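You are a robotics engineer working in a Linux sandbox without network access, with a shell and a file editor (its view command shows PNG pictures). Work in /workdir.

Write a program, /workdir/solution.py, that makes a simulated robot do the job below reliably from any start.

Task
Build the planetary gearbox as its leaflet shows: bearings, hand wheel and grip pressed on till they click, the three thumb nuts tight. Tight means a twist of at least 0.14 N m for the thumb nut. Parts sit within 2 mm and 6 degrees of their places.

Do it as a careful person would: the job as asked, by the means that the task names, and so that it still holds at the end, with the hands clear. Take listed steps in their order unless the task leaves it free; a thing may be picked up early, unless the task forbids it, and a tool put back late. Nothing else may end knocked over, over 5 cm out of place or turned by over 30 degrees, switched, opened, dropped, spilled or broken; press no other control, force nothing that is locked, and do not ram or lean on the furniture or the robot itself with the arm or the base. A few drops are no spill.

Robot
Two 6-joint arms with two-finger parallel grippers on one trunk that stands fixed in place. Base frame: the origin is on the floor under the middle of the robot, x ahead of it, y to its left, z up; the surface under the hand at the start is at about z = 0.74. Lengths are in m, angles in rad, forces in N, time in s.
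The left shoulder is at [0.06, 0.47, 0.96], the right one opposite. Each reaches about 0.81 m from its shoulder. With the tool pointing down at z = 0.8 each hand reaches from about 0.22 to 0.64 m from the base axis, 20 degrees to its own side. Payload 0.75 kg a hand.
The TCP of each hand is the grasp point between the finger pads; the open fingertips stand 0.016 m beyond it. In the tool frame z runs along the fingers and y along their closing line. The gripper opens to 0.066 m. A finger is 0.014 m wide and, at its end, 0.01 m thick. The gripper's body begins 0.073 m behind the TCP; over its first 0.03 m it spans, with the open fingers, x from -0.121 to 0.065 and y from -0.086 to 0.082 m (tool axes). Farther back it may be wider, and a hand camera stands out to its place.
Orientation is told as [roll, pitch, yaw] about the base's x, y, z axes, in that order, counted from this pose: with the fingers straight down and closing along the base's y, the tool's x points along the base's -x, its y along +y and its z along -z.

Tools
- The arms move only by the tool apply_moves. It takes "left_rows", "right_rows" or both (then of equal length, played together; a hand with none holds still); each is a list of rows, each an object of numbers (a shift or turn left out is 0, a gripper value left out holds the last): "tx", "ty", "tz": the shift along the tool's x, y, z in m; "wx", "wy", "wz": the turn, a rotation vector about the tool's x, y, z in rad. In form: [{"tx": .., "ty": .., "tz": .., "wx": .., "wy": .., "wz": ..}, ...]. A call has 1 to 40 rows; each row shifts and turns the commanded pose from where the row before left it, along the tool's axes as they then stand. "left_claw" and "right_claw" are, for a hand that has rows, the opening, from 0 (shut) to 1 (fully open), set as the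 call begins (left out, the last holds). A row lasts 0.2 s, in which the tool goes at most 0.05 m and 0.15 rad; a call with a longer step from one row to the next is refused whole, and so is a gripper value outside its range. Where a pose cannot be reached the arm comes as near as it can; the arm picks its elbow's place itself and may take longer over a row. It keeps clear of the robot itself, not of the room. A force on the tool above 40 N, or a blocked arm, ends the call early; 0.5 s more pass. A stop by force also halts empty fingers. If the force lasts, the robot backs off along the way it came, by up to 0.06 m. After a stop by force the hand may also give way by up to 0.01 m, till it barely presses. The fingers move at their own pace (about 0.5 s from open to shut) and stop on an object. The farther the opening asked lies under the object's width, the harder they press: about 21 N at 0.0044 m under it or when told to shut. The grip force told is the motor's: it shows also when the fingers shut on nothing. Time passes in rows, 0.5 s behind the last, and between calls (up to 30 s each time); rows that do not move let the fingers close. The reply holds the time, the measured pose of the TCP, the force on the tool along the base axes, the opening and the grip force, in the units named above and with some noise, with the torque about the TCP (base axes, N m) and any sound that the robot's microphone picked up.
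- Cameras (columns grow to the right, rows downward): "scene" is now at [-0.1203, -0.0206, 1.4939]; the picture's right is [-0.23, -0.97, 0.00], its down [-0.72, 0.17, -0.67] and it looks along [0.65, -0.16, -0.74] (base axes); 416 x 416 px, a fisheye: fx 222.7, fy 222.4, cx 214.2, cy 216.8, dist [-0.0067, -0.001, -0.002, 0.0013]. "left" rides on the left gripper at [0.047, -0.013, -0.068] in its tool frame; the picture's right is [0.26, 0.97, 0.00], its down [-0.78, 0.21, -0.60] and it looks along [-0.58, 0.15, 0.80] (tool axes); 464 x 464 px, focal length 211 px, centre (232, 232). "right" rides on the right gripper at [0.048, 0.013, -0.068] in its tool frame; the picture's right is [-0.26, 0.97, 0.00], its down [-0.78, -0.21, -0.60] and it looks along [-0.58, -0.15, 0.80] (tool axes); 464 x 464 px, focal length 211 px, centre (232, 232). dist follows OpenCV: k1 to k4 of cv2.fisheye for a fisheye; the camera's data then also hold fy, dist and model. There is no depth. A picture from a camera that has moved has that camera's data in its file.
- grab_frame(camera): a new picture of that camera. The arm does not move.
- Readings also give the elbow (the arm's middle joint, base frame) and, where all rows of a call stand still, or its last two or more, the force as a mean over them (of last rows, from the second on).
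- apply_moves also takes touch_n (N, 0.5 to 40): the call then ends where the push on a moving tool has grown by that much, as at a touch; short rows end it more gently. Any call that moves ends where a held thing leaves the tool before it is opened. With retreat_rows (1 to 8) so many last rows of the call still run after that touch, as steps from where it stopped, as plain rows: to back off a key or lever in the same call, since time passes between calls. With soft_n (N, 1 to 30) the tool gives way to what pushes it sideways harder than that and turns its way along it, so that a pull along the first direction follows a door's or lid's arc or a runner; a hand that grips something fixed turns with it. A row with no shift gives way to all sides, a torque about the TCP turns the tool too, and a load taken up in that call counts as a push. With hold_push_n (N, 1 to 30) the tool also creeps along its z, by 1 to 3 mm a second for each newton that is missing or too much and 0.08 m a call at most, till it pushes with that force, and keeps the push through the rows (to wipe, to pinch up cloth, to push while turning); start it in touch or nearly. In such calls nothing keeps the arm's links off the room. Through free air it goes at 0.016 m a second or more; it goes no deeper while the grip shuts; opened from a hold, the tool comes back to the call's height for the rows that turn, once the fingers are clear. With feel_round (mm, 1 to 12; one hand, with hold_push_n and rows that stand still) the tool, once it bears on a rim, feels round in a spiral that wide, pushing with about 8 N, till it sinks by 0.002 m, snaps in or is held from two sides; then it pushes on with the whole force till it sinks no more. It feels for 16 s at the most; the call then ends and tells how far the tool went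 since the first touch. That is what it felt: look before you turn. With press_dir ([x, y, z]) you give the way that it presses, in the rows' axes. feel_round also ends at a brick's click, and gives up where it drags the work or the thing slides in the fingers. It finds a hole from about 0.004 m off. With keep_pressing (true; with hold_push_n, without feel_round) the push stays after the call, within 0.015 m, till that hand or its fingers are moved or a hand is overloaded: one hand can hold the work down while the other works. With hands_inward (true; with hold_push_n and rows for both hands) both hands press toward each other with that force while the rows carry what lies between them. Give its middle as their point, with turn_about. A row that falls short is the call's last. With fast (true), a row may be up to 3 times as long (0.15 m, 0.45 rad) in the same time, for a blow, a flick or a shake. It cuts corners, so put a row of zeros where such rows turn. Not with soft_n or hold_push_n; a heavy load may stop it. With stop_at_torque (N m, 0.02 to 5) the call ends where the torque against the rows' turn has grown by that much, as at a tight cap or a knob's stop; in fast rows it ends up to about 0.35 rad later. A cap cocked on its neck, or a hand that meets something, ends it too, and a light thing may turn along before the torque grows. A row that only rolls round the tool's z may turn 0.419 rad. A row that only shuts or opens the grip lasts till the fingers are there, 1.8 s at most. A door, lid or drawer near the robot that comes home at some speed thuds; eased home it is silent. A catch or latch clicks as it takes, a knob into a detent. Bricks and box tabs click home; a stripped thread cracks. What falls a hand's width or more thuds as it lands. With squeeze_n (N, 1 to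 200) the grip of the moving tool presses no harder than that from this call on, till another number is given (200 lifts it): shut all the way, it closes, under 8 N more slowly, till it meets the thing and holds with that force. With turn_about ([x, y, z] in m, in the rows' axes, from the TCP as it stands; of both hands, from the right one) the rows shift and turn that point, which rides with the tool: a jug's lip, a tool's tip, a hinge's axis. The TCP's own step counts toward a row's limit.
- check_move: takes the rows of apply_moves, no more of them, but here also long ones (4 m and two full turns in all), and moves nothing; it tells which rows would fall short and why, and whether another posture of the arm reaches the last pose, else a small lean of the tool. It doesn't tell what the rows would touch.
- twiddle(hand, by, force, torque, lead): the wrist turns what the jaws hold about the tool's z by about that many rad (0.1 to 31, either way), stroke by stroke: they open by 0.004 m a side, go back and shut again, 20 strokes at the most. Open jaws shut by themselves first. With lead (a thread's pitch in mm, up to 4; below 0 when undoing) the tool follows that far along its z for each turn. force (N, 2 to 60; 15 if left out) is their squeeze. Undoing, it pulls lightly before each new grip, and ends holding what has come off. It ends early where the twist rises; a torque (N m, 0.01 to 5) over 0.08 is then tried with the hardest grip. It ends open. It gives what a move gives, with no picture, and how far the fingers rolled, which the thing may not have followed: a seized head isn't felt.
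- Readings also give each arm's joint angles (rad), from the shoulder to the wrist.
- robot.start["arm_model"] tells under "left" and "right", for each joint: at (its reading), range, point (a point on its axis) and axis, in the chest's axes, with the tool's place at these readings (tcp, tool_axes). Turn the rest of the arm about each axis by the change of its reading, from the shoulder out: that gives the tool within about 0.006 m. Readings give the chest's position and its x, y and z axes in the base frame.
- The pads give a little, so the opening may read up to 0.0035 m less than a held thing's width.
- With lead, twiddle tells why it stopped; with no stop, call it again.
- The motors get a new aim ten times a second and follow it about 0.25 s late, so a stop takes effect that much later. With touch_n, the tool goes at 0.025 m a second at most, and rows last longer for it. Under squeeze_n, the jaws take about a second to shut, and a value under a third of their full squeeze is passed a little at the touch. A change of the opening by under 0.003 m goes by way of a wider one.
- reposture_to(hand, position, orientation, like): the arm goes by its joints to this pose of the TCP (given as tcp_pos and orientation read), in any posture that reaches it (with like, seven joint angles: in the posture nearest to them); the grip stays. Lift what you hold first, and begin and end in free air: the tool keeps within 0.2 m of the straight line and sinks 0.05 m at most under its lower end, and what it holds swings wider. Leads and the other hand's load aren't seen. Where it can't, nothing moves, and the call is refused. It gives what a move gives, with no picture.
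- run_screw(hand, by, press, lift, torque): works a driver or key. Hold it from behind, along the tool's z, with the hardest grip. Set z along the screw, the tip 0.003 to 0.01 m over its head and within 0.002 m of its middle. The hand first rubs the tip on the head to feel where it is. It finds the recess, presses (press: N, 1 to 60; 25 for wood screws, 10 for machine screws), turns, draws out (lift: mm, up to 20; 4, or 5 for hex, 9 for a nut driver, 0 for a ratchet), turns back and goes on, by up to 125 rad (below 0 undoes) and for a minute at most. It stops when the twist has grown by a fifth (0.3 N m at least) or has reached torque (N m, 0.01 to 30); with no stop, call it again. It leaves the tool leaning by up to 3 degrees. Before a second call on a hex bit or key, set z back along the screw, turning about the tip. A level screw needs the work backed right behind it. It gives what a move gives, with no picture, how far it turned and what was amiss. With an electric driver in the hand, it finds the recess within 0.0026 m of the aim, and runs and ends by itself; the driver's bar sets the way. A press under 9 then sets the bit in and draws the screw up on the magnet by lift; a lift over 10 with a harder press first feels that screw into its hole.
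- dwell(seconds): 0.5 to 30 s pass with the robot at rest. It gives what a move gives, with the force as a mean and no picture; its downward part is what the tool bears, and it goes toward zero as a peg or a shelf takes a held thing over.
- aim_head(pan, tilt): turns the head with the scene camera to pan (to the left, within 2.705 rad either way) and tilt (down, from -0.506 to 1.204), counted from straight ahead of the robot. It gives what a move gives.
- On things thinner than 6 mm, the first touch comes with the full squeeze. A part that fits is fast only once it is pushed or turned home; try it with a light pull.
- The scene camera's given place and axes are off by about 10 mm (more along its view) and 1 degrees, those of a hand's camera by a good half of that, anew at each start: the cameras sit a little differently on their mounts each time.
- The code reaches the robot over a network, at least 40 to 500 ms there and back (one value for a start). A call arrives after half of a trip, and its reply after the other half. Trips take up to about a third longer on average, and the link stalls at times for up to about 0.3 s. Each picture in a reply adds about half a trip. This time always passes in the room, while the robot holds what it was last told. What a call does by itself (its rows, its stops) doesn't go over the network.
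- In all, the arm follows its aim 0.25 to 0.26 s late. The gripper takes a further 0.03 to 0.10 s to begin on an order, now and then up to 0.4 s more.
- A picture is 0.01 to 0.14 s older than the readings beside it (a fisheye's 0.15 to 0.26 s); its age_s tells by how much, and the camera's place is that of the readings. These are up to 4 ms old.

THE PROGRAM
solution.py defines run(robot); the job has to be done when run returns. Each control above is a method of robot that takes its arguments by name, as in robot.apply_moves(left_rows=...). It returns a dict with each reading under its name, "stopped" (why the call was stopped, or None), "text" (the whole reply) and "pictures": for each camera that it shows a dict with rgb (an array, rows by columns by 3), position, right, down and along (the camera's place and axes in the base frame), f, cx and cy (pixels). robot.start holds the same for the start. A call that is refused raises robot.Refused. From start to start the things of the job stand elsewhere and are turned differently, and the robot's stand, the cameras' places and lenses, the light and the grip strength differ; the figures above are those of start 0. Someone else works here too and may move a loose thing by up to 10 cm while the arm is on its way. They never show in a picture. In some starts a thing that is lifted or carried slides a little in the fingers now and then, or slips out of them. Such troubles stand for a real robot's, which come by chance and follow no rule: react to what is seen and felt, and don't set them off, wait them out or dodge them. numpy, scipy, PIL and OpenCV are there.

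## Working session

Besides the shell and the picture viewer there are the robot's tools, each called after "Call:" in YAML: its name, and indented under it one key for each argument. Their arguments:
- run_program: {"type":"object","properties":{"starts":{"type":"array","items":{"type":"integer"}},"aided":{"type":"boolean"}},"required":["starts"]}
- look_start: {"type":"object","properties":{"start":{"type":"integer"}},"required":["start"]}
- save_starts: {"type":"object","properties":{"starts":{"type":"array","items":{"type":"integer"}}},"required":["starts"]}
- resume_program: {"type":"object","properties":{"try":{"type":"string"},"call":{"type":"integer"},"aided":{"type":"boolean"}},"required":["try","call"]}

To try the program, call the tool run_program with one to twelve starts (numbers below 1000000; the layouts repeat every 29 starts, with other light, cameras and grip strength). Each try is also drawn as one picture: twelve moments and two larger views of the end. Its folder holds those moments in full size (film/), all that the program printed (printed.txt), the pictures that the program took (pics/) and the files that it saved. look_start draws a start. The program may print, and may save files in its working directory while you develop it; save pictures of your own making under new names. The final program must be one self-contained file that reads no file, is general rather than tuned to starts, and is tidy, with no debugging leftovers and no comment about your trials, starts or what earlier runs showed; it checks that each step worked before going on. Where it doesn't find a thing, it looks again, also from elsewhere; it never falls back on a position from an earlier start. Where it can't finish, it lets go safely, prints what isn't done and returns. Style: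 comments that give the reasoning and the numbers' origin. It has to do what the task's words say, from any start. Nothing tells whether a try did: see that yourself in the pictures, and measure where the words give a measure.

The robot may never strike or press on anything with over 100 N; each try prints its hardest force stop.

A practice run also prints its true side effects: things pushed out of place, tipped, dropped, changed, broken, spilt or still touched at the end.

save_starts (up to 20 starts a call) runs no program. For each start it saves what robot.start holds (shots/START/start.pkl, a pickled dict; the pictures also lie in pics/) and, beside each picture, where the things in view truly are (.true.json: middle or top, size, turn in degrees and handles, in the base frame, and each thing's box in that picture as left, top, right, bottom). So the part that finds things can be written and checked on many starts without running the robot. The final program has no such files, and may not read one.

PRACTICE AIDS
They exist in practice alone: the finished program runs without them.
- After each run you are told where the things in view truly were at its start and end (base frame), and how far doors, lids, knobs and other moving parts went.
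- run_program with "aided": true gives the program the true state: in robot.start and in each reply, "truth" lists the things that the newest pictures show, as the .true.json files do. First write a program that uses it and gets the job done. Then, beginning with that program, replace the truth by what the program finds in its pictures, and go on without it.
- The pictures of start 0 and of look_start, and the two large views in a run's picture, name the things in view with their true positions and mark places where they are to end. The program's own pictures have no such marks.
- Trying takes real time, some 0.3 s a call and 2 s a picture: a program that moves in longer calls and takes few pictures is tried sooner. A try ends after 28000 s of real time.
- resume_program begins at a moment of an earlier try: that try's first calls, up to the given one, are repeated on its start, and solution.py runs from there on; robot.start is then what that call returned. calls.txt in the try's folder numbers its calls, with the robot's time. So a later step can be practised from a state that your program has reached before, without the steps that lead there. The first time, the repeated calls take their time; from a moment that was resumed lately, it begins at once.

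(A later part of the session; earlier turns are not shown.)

```bash
cd /workdir; cat src/c_vision.py src/d_shapes.py
```

```text
# ---------------------------------------------------------------- pictures and the fit of a shape to their edges

FOCAL, CENTRE, SIZE = 210.9, 231.5, 464  # hand cameras; the centre counted from the first pixel's middle


def pixels(points):
    """Where points given in a hand camera's frame appear."""
    return points[..., :2] / np.maximum(points[..., 2:], 0.004) * FOCAL + CENTRE


def sample(image, uv):
    uv = np.asarray(uv, np.float32)
    flat = uv.reshape(1, -1, 2) if uv.ndim < 3 else uv
    values = cv2.remap(image, flat[..., 0], flat[..., 1], cv2.INTER_LINEAR)
    return values.reshape(uv.shape[:-1] + image.shape[2:])


ANY = np.zeros(3)


class Shape:
    """Edge points of a thing, with upright solid or hollow cylinders that stand for its bulk. Built in mm.

    An edge may name a mix of red, green and blue that rises across it, outward for a circle."""

    def __init__(self):
        self.marks = np.zeros((0, 3, 3))  # for each edge point: its place, its tangent and its colour
        self.limbs, self.solids = [], []

    def add(self, points, tangents, colour):
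        self.marks = np.vstack([self.marks, np.stack(np.broadcast_arrays(points * MM, tangents, colour), 1)])

    def outline(self, corners, n, colour=ANY):
        for a, b in zip(np.array(corners), np.array(corners)[1:]):
            self.add(a + np.outer((np.arange(n) + 0.5) / n, b - a), (b - a) / np.linalg.norm(b - a), colour)

    def circle(self, radius, z, n, at=(0, 0), colour=ANY):
        angle = np.arange(n) * 2 * np.pi / n
        self.add(np.c_[polar(radius, angle) + at, np.full(n, z)], np.c_[polar(1, angle + np.pi / 2), np.zeros(n)],
                 colour)

    def limb(self, radius, low, high, n, at=(0, 0), colour=ANY):
        """The two lines along which a cylinder's side turns away from the eye."""
        heights = low + (high - low) * (np.arange(n) + 0.5) / n
        self.limbs.append((np.array(at) * MM, radius * MM, heights * MM, colour))

    def solid(self, radius, low, high, bore=0, at=(0, 0)):
        self.solids.append(np.array([*at, low, high, radius, bore]) * MM)

    def tube(self, radius, bore, high, n, at=(0, 0), low=0):
        for z in (low, high):
            self.circle(radius, z, n, at)
            if bore:
                self.circle(bore, z, max(12, int(n * bore / radius)), at)
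        self.limb(radius, low + 0.5, high - 0.5, int(high - low) // 2, at)
        self.solid(radius, low, high, bore, at)

    def join(self, other, X, edges):
        """Take in the bulk, and perhaps the edge points, of another shape that stands upright at X."""
        for x, y, low, high, radius, bore in other.solids:
            x, y, z = carry(X, np.array([x, y, 0]))
            self.solids.append(np.array([x, y, low + z, high + z, radius, bore]))
        if edges:
            self.add(carry(X, other.marks[:, 0]) / MM, other.marks[:, 1] @ X[:3, :3].T, other.marks[:, 2])

    def distance(self, points):
        """How far points are from the bulk; below zero inside."""
        x, y, low, high, radius, bore = np.array(self.solids).T
        out, z = np.hypot(points[..., :1] - x, points[..., 1:2] - y), points[..., 2:]
        return np.maximum(np.maximum(out - radius, np.where(bore > 0, bore - out, -1)),
                          np.maximum(z - high, low - z)).min(-1)

    def edges(self, eye):
        marks = [self.marks]
        for at, radius, heights, colour in self.limbs:
            spread = np.arccos(min(1.0, radius / np.linalg.norm(eye[:2] - at)))
            for side in (-1, 1):
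                foot = np.r_[at + polar(radius, heading(eye[:2] - at) + side * spread), 0]
                marks.append(np.stack(np.broadcast_arrays(foot + np.outer(heights, UP), -side * UP, colour), 1))
        return np.vstack(marks)

    def hides(self, points, eye):
        """Which points' rays to the eye pass through a solid (shrunk by 0.1 mm, to spare its own edges)."""
        if not self.solids:
            return np.zeros(len(points), bool)
        x, y, low, high, radius, bore = np.array(self.solids).T
        ray = (eye - points)[:, :, None] + 1e-9
        ends = (low + 0.1 * MM - points[:, 2:]) / ray[:, 2], (high - 0.1 * MM - points[:, 2:]) / ray[:, 2]
        enter, leave = np.clip(np.minimum(*ends), 0, 1), np.clip(np.maximum(*ends), 0, 1)
        x, y = points[:, :1] - x, points[:, 1:2] - y
        closest = np.clip(-(x * ray[:, 0] + y * ray[:, 1]) / (ray[:, 0] ** 2 + ray[:, 1] ** 2), enter, leave)
        first, least, last = (np.hypot(x + t * ray[:, 0], y + t * ray[:, 1]) for t in (enter, closest, leave))
        return ((leave > enter) & (least < radius - 0.05 * MM) & (np.maximum(first, last) > bore + 0.05 * MM)).any(1)


def lattice(reach, step, axes):
    """Shifts on a regular grid along these axes (rows)."""
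    steps = np.arange(-round(reach / step), round(reach / step) + 1) * step
    return np.stack(np.meshgrid(*[steps] * len(axes)), -1).reshape(-1, len(axes)) @ axes


class Fit:
    """A fitted pose and the information that the picture gave about it. share: how many of the edge points agree
    with the picture. support: the strength of those that do, less a little for each of the others."""

    def __init__(self, pose, information, share, support):
        self.pose, self.information, self.share, self.support = pose, information, share, support


class Picture:
    """A hand camera's picture, with the camera's pose and a mask of what the fingers cover."""

    def __init__(self, rgb, camera, covered):
        self.rgb, self.camera, self.covered = rgb, camera, covered
        self.smooth = cv2.GaussianBlur(rgb.astype(np.float32), (0, 0), 0.6)
        self.slope = [cv2.Scharr(self.smooth, -1, *order) / 32 for order in ((1, 0), (0, 1))]

    def project(self, points):
        return pixels(carry(inv(self.camera), points))

    def clear(self, uv):
        index = np.clip(np.round(uv).astype(int), 0, SIZE - 1)
        return (np.abs(uv - CENTRE) < CENTRE - 4).all(-1) & (self.covered[index[..., 1], index[..., 0]] == 0)

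    def trace(self, X, points, tangents):
        """The pixels of a shape's edge points and the edges' normals there."""
        uv = self.project(carry(X, points))
        along = self.project(carry(X, points + 0.1 * MM * tangents)) - uv
        along /= np.linalg.norm(along, axis=1, keepdims=True) + 1e-12
        return uv, np.c_[-along[:, 1], along[:, 0]]

    def marks(self, shape, X, others):
        """The marks of a shape at X that neither it nor the others (shape, pose) hide. Where several crowd into
        two pixels, as on a circle seen edge on, one stands for them all."""
        eye = self.camera[:3, 3]
        marks = shape.edges(carry(inv(X), eye))
        for other, Y in ((shape, X), *others):
            marks = marks[~other.hides(carry(inv(Y) @ X, marks[:, 0]), carry(inv(Y), eye))]
        cells = np.round(self.project(carry(X, marks[:, 0])) / 2) @ [1, SIZE]
        return marks[np.unique(cells, return_index=True)[1]]

    def visible(self, shape, X, others=()):
        marks = self.marks(shape, X, others)
        return marks[self.clear(self.project(carry(X, marks[:, 0])))].transpose(1, 0, 2)

    def contrast(self, uv, normals, colours):
        """How much the picture changes per pixel across edges at these places."""
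        change = sample(self.slope[0], uv) * normals[..., :1] + sample(self.slope[1], uv) * normals[..., 1:]
        return np.where(colours.any(-1), (change * colours).sum(-1), np.sqrt(np.square(change).mean(-1)))

    def search(self, shape, poses, shifts, keep, others=()):
        """Try every pose at every shift, and return the few that have the most contrast under their edges."""
        scores = []
        for X in poses:
            points, tangents, colours = self.marks(shape, X, others).transpose(1, 0, 2)
            uv = self.project(carry(X, points) + shifts[:, None])
            size, clear = self.contrast(uv, self.trace(X, points, tangents)[1], colours), self.clear(uv)
            scores.append((clear * (size / (np.abs(size) + 6) - 0.3)).sum(1))  # 0.3: what chance gives
        scores, found = np.array(scores), []
        for _ in range(keep):
            pose, best = np.unravel_index(scores.argmax(), scores.shape)
            scores[pose, np.linalg.norm(shifts - shifts[best], axis=1) < 3 * MM] = -np.inf
            found.append(shift(*shifts[best]) @ poses[pose])
        return found

    def seek(self, uv, normals, colours, reach):
        """The offset to the likeliest edge along each normal, and its weight (0 where there is none)."""
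        steps = np.arange(-reach - 1, reach + 1.1, 0.5)
        path = uv[:, None] + steps[:, None] * normals[:, None]
        size = self.contrast(path, normals[:, None], colours[:, None])
        inner = size[:, 2:-2]
        peak = (inner >= size[:, 1:-3]) & (inner > size[:, 3:-1]) & (inner > 2.5)  # 2.5: above the grain
        score = peak * inner / (np.abs(inner) + 12) * np.exp(-0.5 * (steps[2:-2] / (0.55 * reach)) ** 2)
        best, row = score.argmax(1) + 2, np.arange(len(uv))
        before, top, after = size[row, best - 2], size[row, best], size[row, best + 2]
        fine = np.clip(0.5 * (before - after) / np.minimum(before - 2 * top + after, -1e-6), -0.6, 0.6)
        return steps[best] + fine, np.where(score.max(1) > 0, top / (np.abs(top) + 12), 0)

    def fit(self, shape, X, trust, reaches=(6, 4, 3, 2, 2), others=(), guess=None):
        """Draw the shape from X onto the picture's edges; trust is the information behind guess (X if None)."""
        guess = X if guess is None else guess
        for reach in reaches:
            points, tangents, colours = self.visible(shape, X, others)
            if len(points) < 8:
                return Fit(X, np.zeros((6, 6)), 0.0, -np.inf)
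            uv, normals = self.trace(X, points, tangents)
            offset, strength = self.seek(uv, normals, colours, reach)
            found = uv + offset[:, None] * normals
            for _ in range(3):
                uv, normals = self.trace(X, points, tangents)
                miss = ((found - uv) * normals).sum(1)
                J = self.sensitivity(X, points, normals)
                weight = strength / (1 + (miss / (0.28 * reach)) ** 2) / 0.4 ** 2  # an edge is good to 0.4 px
                information = J.T @ (J * weight[:, None])
                X = nudge(X, np.linalg.solve(information + trust, J.T @ (weight * miss) + trust @ gap(guess, X)))
        agree = (np.abs(miss) < 0.8) & (strength > 0)
        return Fit(X, information, agree.mean(), np.where(agree, strength, -0.25).sum())

    def sensitivity(self, X, points, normals):
        """How far each edge point's pixel moves along its normal for each part of a nudge of X."""
        world = carry(X, points)
        local = carry(inv(self.camera), world)
        push = np.c_[normals, -(normals * local[:, :2]).sum(1) / local[:, 2]] * FOCAL / local[:, 2:]
        push = push @ self.camera[:3, :3].T
        return np.c_[np.cross(world - X[:3, 3], push), push]


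# ---------------------------------------------------------------- the fingers as their camera sees them
# Measured in pictures at several openings: the tip is an edge from x = -0.7 to 9.3 mm at z = 16 mm, and the
# two outlines that show run back from its ends with these slopes.

TIP_NEAR, TIP_FAR = np.array([9.3, 0.5, 16]), np.array([-0.7, 0, 16])
RUN_NEAR, RUN_FAR = np.array([0.1674, 0.519, -1]), np.array([-0.3612, 0.0984, -1])
BRIGHT = np.ones(3) / 3


def finger_shape(width):
    shape = Shape()
    for side in (-1, 1):
        mirror, half = np.array([1, side, 1]), np.array([0, width / MM / 2, 0])
        for a, b, n in ((TIP_NEAR + 0.2 * (TIP_FAR - TIP_NEAR), TIP_NEAR + 0.8 * (TIP_FAR - TIP_NEAR), 4),
                        (TIP_FAR + 2 * RUN_FAR, TIP_FAR + 46 * RUN_FAR, 24),
                        (TIP_NEAR + 19 * RUN_NEAR, TIP_NEAR + 2 * RUN_NEAR, 14)):
            shape.outline([(end + half) * mirror for end in (a, b)[::side]], n, BRIGHT)
    return shape


def finger_mask(mount, width, margin=3):
    blade = [TIP_NEAR, TIP_FAR, TIP_FAR + 70 * RUN_FAR, TIP_NEAR + 50 * RUN_NEAR, (17.6, 3, -34), (-26, 40, -54)]
    root = [(16, 3, -22), (16, 22, -16), (17, 45, -30), (19, 50, -54), (19, 4, -54), (-26, 50, -54), (-26, 7, -54)]
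    mask = np.zeros((SIZE, SIZE), np.uint8)
    for side in (-1, 1):
        for corners in (blade, root):
            corners = (np.array(corners) * MM + [0, width / 2, 0]) * [1, side, 1]
            cv2.fillConvexPoly(mask, cv2.convexHull(np.round(pixels(carry(inv(mount), corners))).astype(np.int32)), 1)
    return cv2.dilate(mask, np.ones((2 * margin + 1,) * 2, np.uint8))


def sight_fingers(rgb, mount, width):
    """The tool's pose in a picture whose camera is put at the given mount, which may be 15 mm off.

    The fingers have windows with edges much like their outline. Only beside the outline is it bright, and
    several guesses are followed up, of which the one that agrees best wins."""
    picture, shape = Picture(rgb, mount, np.zeros((SIZE, SIZE), np.uint8)), finger_shape(width)
    grey = np.sqrt(cv2.GaussianBlur(picture.smooth.mean(2), (0, 0), 1.5) + 1)
    shifts = np.mgrid[-15:15.1:1.5, -15:15.1:1.5, -15:15.1:1.5].reshape(3, -1).T * MM
    normals = picture.trace(np.eye(4), shape.marks[:, 0], shape.marks[:, 1])[1]
    uv = picture.project(shape.marks[:, 0] + shifts[:, None])
    score, fits = (sample(grey, uv + 4 * normals) - sample(grey, uv - 4 * normals)).sum(1), []
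    for _ in range(16):
        best = shifts[score.argmax()]
        score[np.linalg.norm(shifts - best, axis=1) < 3.1 * MM] = -np.inf
        fits.append(picture.fit(shape, shift(*best), weights(0.012, 0.012, 0.012, 0.01, 0.01, 0.01), (8, 5, 3, 2),
                                guess=np.eye(4)))
    return max(fits, key=lambda fit: fit.share)


# ---------------------------------------------------------------- the parts
# Sizes in mm, measured in close pictures. A part's origin is the middle of its foot, and z is its axis.

TABLE, MAT = 0.740, 0.748
POSTS = polar(37.5, np.arange(3) * 2 * np.pi / 3)
CRANK = np.array([18.0, 0.0])  # the pin on the hand wheel
SQUARE = np.array([[1, 1], [-1, 1], [-1, -1], [1, -1], [1, 1]])
RED = np.array([0.7, -0.7, 0])


def base_shape():
    shape = Shape()
    shape.circle(75, 12, 120)
    shape.circle(75, 2, 60)
    shape.solid(75, 0, 12)
    for post in POSTS:
        shape.limb(3.95, 15, 59, 14, post)
        shape.circle(3, 61, 16, post)
        shape.solid(3.9, 12, 60, at=post)
    shape.circle(3.3, 19.6, 12)
    return shape


def sun_shape():
    shape = Shape()
    shape.circle(15.5, 14, 36)
    shape.solid(21, 0, 13)
    shape.limb(3.95, 16, 59, 14)
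    shape.solid(3.9, 13, 61.5)
    shape.solid(2.8, 61.5, 68)
    return shape


def square_shape():
    """The square end of the sun's shaft."""
    shape = Shape()
    shape.outline(np.c_[2.4 * SQUARE, np.full(5, 68)], 4)
    for corner in 2.8 * SQUARE[:4]:
        shape.outline([[*corner, 63], [*corner, 67]], 3)
    shape.solid(2.8, 61.5, 68)
    return shape


def planet_shape():
    shape = Shape()
    shape.circle(15.5, 14, 36)
    shape.circle(11.3, 13.2, 36)
    shape.circle(11.2, 8, 24)
    shape.circle(5.1, 8, 24)
    shape.circle(15.5, 0, 36)
    shape.circle(5.1, 0, 24)
    shape.solid(21, 0, 13.2, 11.3)
    shape.solid(15, 0, 8, 5.1)
    return shape


def bearing_shape():
    """Steel mirrors its surroundings; only the red seal has edges that keep their place."""
    shape = Shape()
    shape.circle(8.95, 7, 36, colour=-RED)
    shape.circle(5.9, 7, 24, colour=RED)
    shape.circle(8.95, 0, 36, colour=-RED)
    shape.circle(5.9, 0, 24, colour=RED)
    shape.solid(11, 0, 7, 4.2)
    return shape


def ring_shape():
    shape = Shape()
    shape.circle(68.2, 14, 180)
    shape.circle(68.2, 0, 120)
    shape.solid(68.2, 0, 14, 54)
    return shape


def spacer_shape():
    """The black spacer is darker than whatever lies beside it, and its bore is darker still."""
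    shape = Shape()
    shape.limb(7, 0.5, 15.5, 12, colour=BRIGHT)
    for z in (0, 16):
        shape.circle(7, z, 32)
        shape.circle(4.5, z, 22, colour=BRIGHT)
    shape.solid(7, 0, 16, 4.5)
    return shape


def carrier_shape():
    shape = Shape()
    shape.tube(15.5, 11.3, 10, 36)
    shape.circle(5, 4, 14)
    shape.solid(15.5, 0, 4, 5)
    for post in POSTS:
        shape.tube(10.5, 4.4, 10, 28, post)
        along = post / 37.5
        for across in (7.5 * along[::-1] * [-1, 1], 7.5 * along[::-1] * [1, -1]):
            for z in (0, 10):
                shape.outline([[*along * 15 + across, z], [*along * 29 + across, z]], 6)
        for out in (19, 22, 25, 28):
            shape.solid(7.2, 0, 10, at=along * out)
    return shape


def nut_shape():
    """A knurled disc on a boss."""
    shape = Shape()
    shape.tube(8, 0, 4.5, 24)
    shape.tube(12.2, 4, 14, 40, low=4.5)
    shape.circle(4, 0, 12, colour=BRIGHT)
    return shape


def wheel_shape():
    shape = Shape()
    shape.circle(27.1, 10, 64, colour=-RED)
    shape.circle(27.1, 0, 64, colour=-RED)
    shape.solid(27.1, 0, 10)
    shape.outline(np.c_[2.9 * SQUARE, np.full(5, 10)], 4, RED)
    shape.limb(3.9, 14, 21, 6, CRANK, RED)
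    shape.circle(3.5, 21.7, 16, CRANK, RED)
    shape.solid(3.5, 10, 21.5, at=CRANK)
    return shape


def grip_shape():
    """A cylinder with a rounded top and a hole in its foot."""
    shape = Shape()
    shape.tube(8, 0, 22.5, 32)
    shape.circle(6.2, 25, 24)
    shape.solid(6.2, 22, 25)
    shape.circle(4.2, 0, 20, colour=BRIGHT)
    return shape


class Kind:
    """A sort of part: its outer radius and height, how wide it is where it is held, and how high up that is.

    period: the turn after which it fits again, 0 if any will do. falls: the tilts at which it lies when it has
    fallen over. perch: how high it waits on a peg. straddle: the opening with which the fingertips press on it."""

    def __init__(self, name, count, colour, shape, radius, height, width, level, straddle, period=0.0, falls=(),
                 perch=0):
        self.name, self.count, self.colour, self.shape = name, count, colour, shape
        self.radius, self.height, self.width, self.level = radius * MM, height * MM, width * MM, level * MM
        self.straddle, self.period, self.falls, self.perch = straddle * MM, period, falls, perch * MM


SIDE, HEAD = np.pi / 2, np.pi
SUN = Kind("sun gear", 1, "white", sun_shape(), 21, 68, 8, 52, 0, falls=(1.85,))
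PLANET = Kind("planet gear", 3, "gold", planet_shape(), 21, 14, 42, 8, 24, falls=(SIDE, HEAD))
BEARING = Kind("ball bearing", 4, "seal", bearing_shape(), 11, 7, 22, 5, 11.5, falls=(SIDE,), perch=6)
RING = Kind("ring gear", 1, "teal", ring_shape(), 68, 14, 14, 10, 0)
SPACER = Kind("spacer", 4, "black", spacer_shape(), 7, 16, 14, 9, 10, falls=(SIDE,))
CARRIER = Kind("carrier", 1, "blue", carrier_shape(), 48, 10, 15, 7, 23, 2 * np.pi / 3, (HEAD,))
NUT = Kind("thumb nut", 3, "gold", nut_shape(), 12.5, 14, 25, 9.5, 12, falls=(0.7, SIDE, HEAD))
WHEEL = Kind("hand wheel", 1, "red", wheel_shape(), 27, 10, 54, 7, 12, np.pi / 2)
GRIP = Kind("grip", 1, "white", grip_shape(), 8, 25, 16, 14, 0, falls=(SIDE, HEAD))
KINDS = SUN, PLANET, BEARING, RING, SPACER, CARRIER, NUT, WHEEL, GRIP
BASE, SHAFT_END = base_shape(), square_shape()


class Part:
    """A part at a pose; the score (1 at most) tells how well it showed in a picture taken from that distance."""

    def __init__(self, kind, pose, score=1.0, distance=0.0):
        self.kind, self.pose, self.score, self.distance = kind, pose, score, distance

    @property
    def middle(self):
        return carry(self.pose, UP * min(self.kind.height, 0.025) / 2)

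    def overlaps(self, other):
        near = other.kind.shape.distance(carry(inv(other.pose), self.middle)) < 0.6 * min(self.kind.radius, 0.02)
        return near or np.linalg.norm((self.middle - other.middle)[:2]) < 0.012


class Seat(Part):
    """A part's place on the base, and the way there.

    Built from heights of the part's foot over the mat (mm): where it ends, where it meets a pin, where it meets
    teeth or a square that it has to be turned to (by steps of twist), and where the fingers let it go."""

    def __init__(self, kind, at, foot, pins, teeth, twist, release, click):
        super().__init__(kind, shift(*np.r_[at, foot] * MM))
        self.gates = [((height - foot) * MM, height in pins) for height in pins + teeth]
        self.entry, self.release = self.gates[0][0], (release - foot) * MM
        self.twist, self.click = twist, click
        self.steepest = 0.13 if kind is NUT else 0.5  # the hand's lean; a nut is turned about the hand's own axis


def leaflet():
    """The seats in the leaflet's order. Each part rests on the one before; the posts end at 61 mm, the sun's shaft
    at 80. A twist is a third of the pitch of 15 or 45 teeth, or a fifth of the square's. A bearing's pocket has no
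    room for the fingers."""
    middle, posts = [(0, 0)], list(POSTS)
    return [Seat(kind, at, *way) for kind, places, *way in (
        (SUN, middle, 12, [19.6], [], 0, 12, False),
        (PLANET, posts, 12, [61], [26, 20], 0.14, 13, False),
        (BEARING, posts, 20, [61], [], 0, 27, True),
        (RING, middle, 12, [], [26, 20], 0.047, 14, False),
        (SPACER, posts, 27, [61], [], 0, 30, False),
        (CARRIER, middle, 43, [80, 61], [], 0, 46, False),
        (BEARING, middle, 47, [80], [], 0, 54, True),
        (NUT, posts, 53, [61], [], 0, 53, False),
        (SPACER, middle, 54, [80], [], 0, 58, False),
        (WHEEL, middle, 70, [], [80], 0.31, 74, True),
        (GRIP, middle, 80, [92], [], 0, 86, True)) for at in places]
```

```bash
cd /workdir; cat src/e_calib.py src/f_plan.py
```

```text
# ---------------------------------------------------------------- the table from above

CELL = 1.5 * MM
GROUND = np.dstack(np.mgrid[0.2:0.76:CELL, -0.56:0.7:CELL])  # as much of the table as the arms reach
LEVEL, STILL = np.eye(3)[:2], np.zeros((1, 3))


def overhead(picture, height):
    """The picture's log colours as they fall on a level plane, and which cells it shows from within 0.42 m."""
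    points = np.dstack([GROUND, np.full(GROUND.shape[:2], height)])
    uv = picture.project(points)
    seen = picture.clear(uv) & (np.square(points - picture.camera[:3, 3]).sum(2) < 0.42 ** 2)
    return np.log(sample(picture.smooth, uv) + 4), seen


def tint(logs):
    """Brightness, red over green and blue over green."""
    return logs @ np.array([[1 / 3, 1, 0], [1 / 3, -1, -1], [1 / 3, 0, 1]], np.float32)


def correlate(image, kernel):
    return cv2.filter2D(image.astype(np.float32), -1, kernel.astype(np.float32), borderType=cv2.BORDER_CONSTANT)


def spot_base(picture):
    """How much the picture shows a dark, even disc of the base's size on a warmer ground, and where."""
    logs, seen = (image[::3, ::3] for image in overhead(picture, MAT + 0.012))
    out = np.hypot(*np.mgrid[-23:24, -23:24]) * 3 * CELL
    disc, around = out < 0.06, (out > 0.085) & (out < 0.103)
    light, red, blue = tint(logs).transpose(2, 0, 1)
    cold = 2 * (blue - red) - light

    def mean(image, kernel):
        return correlate(image * seen, kernel) / (correlate(seen, kernel) + 1)

    spread = np.sqrt(np.abs(mean(cold ** 2, disc) - mean(cold, disc) ** 2))
    shown = np.minimum(correlate(seen, disc) / disc.sum(), correlate(seen, around) / around.sum())
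    score = (mean(cold, disc) - mean(cold, around) - spread) * (shown > 0.5) * shown
    return score.max(), GROUND[::3, ::3][np.unravel_index(score.argmax(), score.shape)]


# ---------------------------------------------------------------- calibration

def root(information, floor):
    """The matrix that scales a pose's error to unit size, given its information and a floor under its spread."""
    spread = np.linalg.inv(information + weights(1, 1, 1, 0.1, 0.1, 0.1)) + np.diag(np.square(floor))
    return np.linalg.cholesky(np.linalg.inv(spread)).T


def calibrate(arms, fingers, sightings, base):
    """Fit both arms' joint offsets, sag and camera mounts, and the base's place, to all sightings.

    fingers: for each arm, the camera's pose that a Fit of its fingers began from, and that Fit.
    sightings: (arm, joint readings, the camera's pose then assumed, the Fit of the base)."""
    mounts = [inv(fit.pose) @ mount for mount, fit in fingers]
    finger_scales = [root(fit.information, [0.004] * 3 + [0.4 * MM] * 3) for _, fit in fingers]
    scales = [root(fit.information, [0.003] * 3 + [0.4 * MM] * 3) for *_, fit in sightings]
    spread = np.r_[np.tile([0.04] * 6 + [0.02] * 2 + [0.03] * 3 + [0.01] * 3, 2), 1, 1, 1]

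    def apply(x):
        for arm, mount, part in zip(arms, mounts, x[:28].reshape(2, 14)):
            arm.offsets, arm.sag, arm.mount = part[:6], part[6:8], nudge(np.eye(4), part[8:]) @ mount
        return nudge(base, [0, 0, x[28], x[29], x[30], 0])

    def misses(x):
        place = apply(x)
        parts = [scale @ gap(mount @ inv(arm.mount), fit.pose)
                 for arm, (mount, fit), scale in zip(arms, fingers, finger_scales)]
        parts += [scale @ gap(camera @ inv(arm.actual(q) @ arm.mount) @ place, fit.pose)
                  for (arm, q, camera, fit), scale in zip(sightings, scales)]
        return np.r_[np.concatenate(parts), x / spread]

    result = least_squares(misses, np.zeros(31), x_scale=0.01, loss="soft_l1", f_scale=2, ftol=1e-3)
    return apply(result.x), np.sqrt(np.square(result.fun[12:-31].reshape(-1, 6)).mean(1))


def sight_base(picture, X):
    """Fit the base, which an uncalibrated camera may see 0.2 rad and a tenth of its distance from X.

    Its rim is sought first, as a step from dark to bright, and then the turn of its posts."""
    grey = np.log(cv2.GaussianBlur(picture.smooth.mean(2), (0, 0), 1.5) + 10)
    slope = [cv2.Scharr(grey, -1, *order) / 32 * (picture.covered == 0) for order in ((1, 0), (0, 1))]
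    outline, seen, angle = Shape(), inv(picture.camera) @ X, np.arange(72) * np.pi / 36
    facing = polar(1, angle) @ inv(seen)[:2, 3] > 0.075  # there the outline is the rim's foot, elsewhere its top
    outline.add(np.c_[polar(75, angle), np.where(facing, 1, 12)], np.c_[polar(1, angle + np.pi / 2), 0 * angle], BRIGHT)
    rim = outline.marks
    normals = picture.trace(X, rim[:, 0], rim[:, 1])[1]
    aims = np.arange(-0.22, 0.22, 0.011)
    turns = np.array([turn(0, a) @ turn(1, b) for a in aims for b in aims])
    tries = np.vstack([turns @ shift(*(k * seen[:3, 3])) @ seen for k in np.arange(-3, 4) * 0.035])
    uv = pixels(rim[:, 0] @ tries[:, :3, :3].transpose(0, 2, 1) + tries[:, None, :3, 3])
    score = np.clip(sample(slope[0], uv) * normals[:, 0] + sample(slope[1], uv) * normals[:, 1], -0.02, 0.06).sum(1)
    X = shift(*(picture.camera @ tries[score.argmax()] - X)[:3, 3]) @ X
    trust = weights(0.06, 0.06, 0.1, 0.02, 0.02, 0.02)
    X = picture.fit(outline, X, trust, (12, 8, 6, 4, 3)).pose
    spun = [X @ turn(2, spin) for spin in np.arange(-12, 12) * np.pi / 36]
    return max((picture.fit(BASE, Y, trust, (8, 6, 4, 3, 2, 2)) for Y in picture.search(BASE, spun, STILL, 3)),
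               key=lambda fit: fit.share)


def measure_arms(arms, shots, fingers, base):
    """Calibrate on pictures of the base: (arm, rgb, joint readings, opening). Returns the base's pose, or None
    if the pictures do not agree on one."""
    pictures = [arm.picture(*shot) for arm, *shot in shots]
    fits = [sight_base(picture, base) for picture in pictures]
    yaw = np.angle(sum(fit.share ** 4 * np.exp(3j * heading(fit.pose[:, 0])) for fit in fits)) / 3
    base = shift(*base[:3, 3]) @ turn(2, yaw)
    for fit in fits:  # the base looks the same after a third of a turn
        off = wrap(heading(fit.pose[:, 0]) - yaw)
        fit.pose = fit.pose @ turn(2, wrap(off, 2 * np.pi / 3) - off)
        fit.share *= abs(wrap(off, 2 * np.pi / 3)) < 0.25
    for again in (True, True, False):
        used = [(arm, q, picture.camera, fit) for (arm, _, q, _), picture, fit in zip(shots, pictures, fits)
                if fit.share > 0.6]
        if len(used) < len(shots) / 2:
            return None
        base, misses = calibrate(arms, fingers, used, base)
        if again:
            pictures = [arm.picture(*shot) for arm, *shot in shots]
            fits = [picture.fit(BASE, base, weights(0.015, 0.015, 0.015, 0.005, 0.005, 0.005), (5, 4, 3, 2, 2))
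                    for picture in pictures]
    agree = [sighting[0] for sighting, miss in zip(used, misses) if miss < 3.5]
    return base if min(agree.count(arm) for arm in arms) >= 5 else None


# ---------------------------------------------------------------- what lies where, and how the hands get at it

PAD = np.array([3.0, 0, 10]) * MM  # the middle of the patch with which the fingertips hold a thing
AXIS_PAD = np.array([0.0, 0, 10]) * MM  # a nut is held on the wrist's axis instead
SLACK = 14 * MM  # how much wider than a part the fingers open
MAT_SIZE = np.array([0.32, 0.70])
YAWS = np.arange(36) * np.pi / 18
PITCHES = np.arange(-11, 18) * 0.05  # farther either way, the gripper's body would come down on the table
BODY = np.array([(x, y, -73) for x in np.linspace(-121, 65, 13) for y in np.linspace(-86, 82, 12)]) * MM
FINGER = np.array([(x, y, 16 - back) for back in (0, 5, 11, 18, 26, 36, 48, 62)  # as seen, and at least 14 by 10
                   for x in np.linspace(min(-7, -0.7 - 0.361 * back), 9.3 + 0.167 * back, 4)
                   for y in np.linspace(0, max(10, 0.52 * back), 3)]) * MM


def finger_points(opening, tips=False):
    points = (FINGER[:12] if tips else FINGER) + [0, opening / 2, 0]
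    return np.vstack([points, points * [1, -1, 1]])


def lowest(kind, X):
    """The height of a part's lowest point."""
    x, y, low, high, radius, _ = np.array(kind.shape.solids).T
    return min((carry(X, np.c_[x, y, z])[:, 2] - radius * np.sin(tilt(X))).min() for z in (low, high))


def upright(X):
    return tilt(X) < 0.09


def lying(X):
    return 1 < tilt(X) < 2.4


def level(X, height):
    return shift(*X[:2, 3], height) @ turn(2, heading(X[:, 0]))


def lean(X):
    """How far a tool is from pointing straight down."""
    return np.pi - tilt(X)


def needed_pitch(arm, point):
    """The least pitch with which an arm can work at a point."""
    yaw = heading(point - arm.shoulder)
    return next((pitch for pitch in PITCHES[11:] if arm.works(hand_pose(point, yaw, pitch))), np.inf)


def span(kind, in_hand):
    """How wide a part is between the fingers."""
    slant = min(1.0, abs(in_hand[1, 2]))
    return kind.width * np.sqrt(1 - slant ** 2) + min(kind.height, 0.025) * slant


def cells(points):
    return tuple(np.clip(np.round((points[..., :2] - GROUND[0, 0]) / CELL), 0, np.array(GROUND.shape[:2]) - 1)
                 .astype(int).T)


class Bench:
    """The mat, the gearbox as far as it is built, and the loose parts."""

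    def __init__(self):
        self.mat = self.region = self.base = None
        self.gearbox, self.fitted, self.loose = base_shape(), [], []
        self.mirages = []  # what looked like a part from afar, and did not from nearby
        self.clutter = np.ones(GROUND.shape[:2], bool)  # where the ground is not known to be bare: pegs, above all
        self.spurned = []  # tool poses that have failed

    def lay_out(self, mat):
        """Parts may lie on the mat or beside it, between the table's front edge and the leaflet."""
        x, y, _ = carry(inv(mat), np.dstack([GROUND, np.zeros(GROUND.shape[:2])])).transpose(2, 0, 1)
        self.mat, self.region = mat, (x > -0.195) & (x < 0.25) & (np.abs(y) < 0.53) & (GROUND[..., 1] > -0.48)

    def add(self, seat):
        """Bearings and the carrier have no play on the base, so their edges help to follow it."""
        self.fitted.append(seat)
        self.gearbox.join(seat.kind.shape, seat.pose, edges=seat.kind in (BEARING, CARRIER))

    def place(self, seat):
        return self.base @ seat.pose

    def inside(self, points):
        """How far within the mat's outline points are."""
        return (MAT_SIZE / 2 - np.abs(carry(inv(self.mat), points)[..., :2])).min(-1)

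    def floor(self, points, margin=0.0):
        return np.where(self.inside(points) > -margin, MAT, TABLE)

    def settle(self, kind, X):
        """The pose lowered onto the ground: a level part on what is under its middle, another under its low side."""
        point = X[:3, 3] + kind.radius * X[2, 2] * np.r_[X[:2, 2], 0] / max(np.sin(tilt(X)), 0.1)
        return raised(X, self.floor(point) + kind.perch * upright(X) - lowest(kind, X))

    def outward(self, kind, point):
        """The way off the mat, if a part there may be astride its edge."""
        local = carry(inv(self.mat), np.r_[point[:2], 0])[:2]
        over = np.abs(local) - MAT_SIZE / 2
        if -8 * MM < over.max() < kind.radius + 6 * MM:
            return heading(self.mat[:2, over.argmax()] * np.sign(local[over.argmax()]))
        return None

    def attitudes(self, kind, point, coarse=False):
        """The poses in which a part may rest about a point: level, leaning off the mat's edge, or fallen over."""
        leans, outward = [(0.0, 0.0)], self.outward(kind, point)
        if outward is not None:  # the mat is 8 mm thick, and the part rests on it with at least its radius
            steepest = 0.9 if kind is NUT else min(0.9, 0.009 / kind.radius)
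            leans += [(steepest * share, outward) for share in ((0.8,) if coarse else (0.3, 0.5, 0.7, 0.85, 1))]
        for fall in kind.falls:
            leans += [(fall, yaw) for yaw in (YAWS[:1] if fall == HEAD else YAWS[::4 if coarse else 1])]
        spins = {CARRIER: YAWS[:24] / 2, WHEEL: YAWS[:1 if coarse else 36]}.get(kind, [0])
        centre = UP * min(kind.height, 0.016) / 2
        return [self.settle(kind, shift(*point[:2]) @ turn(2, yaw) @ turn(1, slope) @ turn(2, spin) @ shift(*-centre))
                for slope, yaw in leans for spin in spins]

    def things(self, point, reach, but=None):
        """The shapes and poses of what surely stands within reach of a point."""
        sure = [part for part in self.loose if part is not but and part.score > 0.7]
        return [(shape, X) for shape, X, size in [(self.gearbox, self.base, 0.075)]
                + [(part.kind.shape, part.pose, max(part.kind.radius, part.kind.height)) for part in sure]
                if np.hypot(*(X[:2, 3] - point[:2])) < reach + size]

    def room(self, X, opening, but=None):
        """The hand's clearance. The body is far from the TCP, where errors are larger, and keeps 4 mm more."""
        fingers, body = carry(X, finger_points(opening)), carry(X, BODY)
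        room = min(0.02, (body[:, 2] - self.floor(body)).min() - 4 * MM)
        for points, reach, spare in ((fingers, 0.07, 0), (body[body[:, 2] < MAT + 0.12], 0.18, 4 * MM)):
            for shape, Y in self.things(X[:3, 3], reach, but) if len(points) else ():
                room = min(room, shape.distance(carry(inv(Y), points)).min() - spare)
        return room

    def cost(self, arm, X, opening, but=None):
        """How awkward a pose is, in rad of pitch; infinite if it will not do."""
        if not arm.works(X):
            return np.inf
        room, q = self.room(X, opening, but), arm.inverse(X)
        if room < -1.5 * MM:  # the points on the fingers overstate them by more than that
            return np.inf
        # The leaflet stands behind the mat and leans back, so the body should not reach far over that edge.
        body = carry(X, BODY)
        beyond = (carry(inv(self.mat), body)[:, 0] - MAT_SIZE[0] / 2 - 0.3 * (body[:, 2] - TABLE)).max()
        failed = sum(np.linalg.norm(gap(X, Y) / ([0.4] * 3 + [0.02] * 3)) < 1 for Y in self.spurned)
        return (0.5 * lean(X) + 60 * max(0, 6 * MM - room) + 0.05 * abs(q[5]) + 0.1 * abs(q[3])
                + 0.3 * max(0, 0.9 - q[2]) + 10 * max(0, beyond - 0.04) + 0.5 * failed)

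    def grasps(self, arm, part, pitch, cramped):
        """The (cost, tool pose, opening) of each way to take a part at that pitch, the best first. The pads go to
        the handle, or as near as keeps the fingertips off the ground and above the part's foot. Where it is cramped,
        the fingers open less, and may take the part askew or off their middle."""
        found, kind = [], part.kind
        pad = AXIS_PAD if kind is NUT else PAD
        for point, yaw, askew in handles(part):
            for aside in (0, -4 * MM, 4 * MM)[:3 if cramped else 1]:
                X = hand_pose(point, yaw, pitch) @ shift(*-pad) @ shift(x=aside)
                if askew > (0.6 if cramped else 0.2) or not arm.reaches(X):
                    continue
                opening = min(FULL_OPENING, span(kind, inv(X) @ part.pose) + SLACK / (1 + cramped))
                tips = carry(X, finger_points(opening, tips=True))
                ground = np.maximum(self.floor(tips, 2 * MM * (not cramped)), part.pose[2, 3] * upright(part.pose))
                X = raised(X, max(0.0, (ground + 1.5 * MM - tips[:, 2]).max()))
                depth = point[2] - carry(X, finger_points(0, tips=True))[:, 2].min() - 2 * MM * lying(part.pose)
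                if depth > -1 * MM:
                    found.append((self.cost(arm, X, opening, part) + 100 * max(0, 2.5 * MM - depth) + 2 * askew
                                  + 50 * abs(aside) + self.clutter[cells(tips)].mean() * (kind is not SUN), X, opening))
        return sorted((grasp for grasp in found if grasp[0] < np.inf), key=lambda grasp: grasp[0])

    def placing(self, arm, seat, in_hand):
        """The cost and the tool pose of the best way to bring a part that is held so to its seat."""
        kind = seat.kind
        poses = [self.place(seat) @ turn(2, spin) @ inv(in_hand)
                 for spin in (np.arange(0, 6.28, kind.period) if kind.period else YAWS)]
        if lean(poses[0]) > seat.steepest:
            return np.inf, None
        return min(((self.cost(arm, raised(X, seat.release), kind.width + SLACK), X) for X in poses),
                   key=lambda placing: placing[0])

    def spots(self, kind, arm):
        """Bare places on the mat, each with the pitch that an arm needs there; the handiest first."""
        free = cv2.distanceTransform((~self.clutter).view(np.uint8), cv2.DIST_L2, 3)[::10, ::10].ravel() * CELL
        points = np.c_[GROUND[::10, ::10].reshape(-1, 2), np.full(len(free), MAT)]
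        free = np.minimum(free, self.inside(points))
        for shape, X in self.things(self.mat[:3, 3], 1):
            free = np.minimum(free, shape.distance(carry(inv(X), points + UP * 5 * MM)) - 8 * MM)
        free -= kind.radius
        far = np.linalg.norm((points - arm.shoulder)[:, :2], axis=1)
        cost = 10 * np.maximum(0, far - 0.57) + 10 * np.maximum(0, 0.03 - free) + 0.5 * np.abs(far - 0.5)
        return [(cost[k], points[k]) for k in np.argsort(cost) if free[k] > 8 * MM]

    def setting(self, arm, kind, in_hand, spots):
        """The cost and the tool pose of the best way to set a held part down on one of the spots."""
        cost, pitch = righting(kind, in_hand)
        best, tried = (np.inf, None), 0
        for spot_cost, spot in spots:
            if tried > 8 or cost + spot_cost > best[0]:
                break
            poses = []
            for yaw in YAWS[::3]:
                X = hand_pose(spot, yaw, pitch)
                X = shift(*(spot - carry(X @ in_hand, UP * min(kind.height, 0.016) / 2))[:2]) @ X
                tips = carry(X, finger_points(0, tips=True))[:, 2].min()
                poses.append(raised(X, MAT - min(lowest(kind, X @ in_hand), tips)))
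            costs = [self.cost(arm, X, span(kind, in_hand) + SLACK) + cost + spot_cost for X in poses]
            tried += min(costs) < np.inf
            if min(costs) < best[0]:
                best = min(costs), poses[np.argmin(costs)]
        return best


def righting(kind, in_hand):
    """The hand's pitch at which a held part is best set down, and what is still amiss with it then. It rights
    itself from 0.3 rad; one that cannot be brought so far in one go is laid on its side."""
    tilts = np.array([tilt(hand_pose(UP, 0, pitch) @ in_hand) for pitch in PITCHES])
    if kind in (SPACER, BEARING):  # either end will do
        tilts = np.minimum(tilts, np.pi - tilts)
    costs = np.where(tilts < 0.35, 3 * tilts, 2 + 3 * np.abs(tilts - SIDE)) + 0.5 * np.abs(PITCHES)
    return costs.min(), PITCHES[costs.argmin()]


def handles(part):
    """The points at which the fingers may take a part, each with the hand's yaw and how far that is askew."""
    kind, X = part.kind, part.pose
    if kind is RING:  # by the rim, teeth and all
        frames = [X @ turn(2, yaw) @ shift(y=side * 0.0612) for yaw in YAWS[::2] for side in (-1, 1)]
        return [(carry(frame, UP * kind.level), heading(frame[:, 0]), 0) for frame in frames]
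    if kind is CARRIER:  # by an arm, between hub and eye
        frames = [X @ turn(2, k * kind.period) @ shift(x=0.022) for k in range(3)]
        return [(carry(frame, UP * kind.level), heading(frame[:, 0]) + flip + askew, abs(askew))
                for frame in frames for flip in (0, np.pi) for askew in (0, -0.18, 0.18, -0.4, 0.4)]
    slants = np.abs(np.sin(tilt(X)) * np.sin(YAWS))  # across the axis, or else by the ends
    return [(carry(X, UP * kind.level), heading(X[:, 2]) + yaw, min(slant, np.sqrt(1 - slant ** 2)))
            for yaw, slant in zip(YAWS, slants)]


def gripped(part, X):
    """A part's pose in a tool at X once the pads have drawn it into their middle and set it square."""
    in_hand, kind = inv(X) @ part.pose, part.kind
    handle = min((carry(inv(X), point) for point, *_ in handles(part)), key=lambda point: np.linalg.norm(point - PAD))
    axis = in_hand[:3, 2]
    lines = [axis, handle - carry(in_hand, UP * kind.level)] if kind is CARRIER else [axis]
    square = [line * ([1, 0, 1] if abs(axis[1]) < 0.7 else [0, 1, 0]) for line in lines]
    spin = Rotation.align_vectors(square, lines, [1, 1000][:len(lines)])[0].as_rotvec()
    return righted(kind, nudge(shift(*handle * [1, 0, 1]), np.r_[spin, 0, 0, 0]) @ shift(*-handle) @ in_hand)


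def righted(kind, in_hand):
    """A spacer or a bearing is the same either way up: count it from the end that points along the fingers."""
    if kind in (SPACER, BEARING) and in_hand[2, 2] > 0:
        return in_hand @ shift(z=kind.height) @ turn(0, np.pi)
    return in_hand
```

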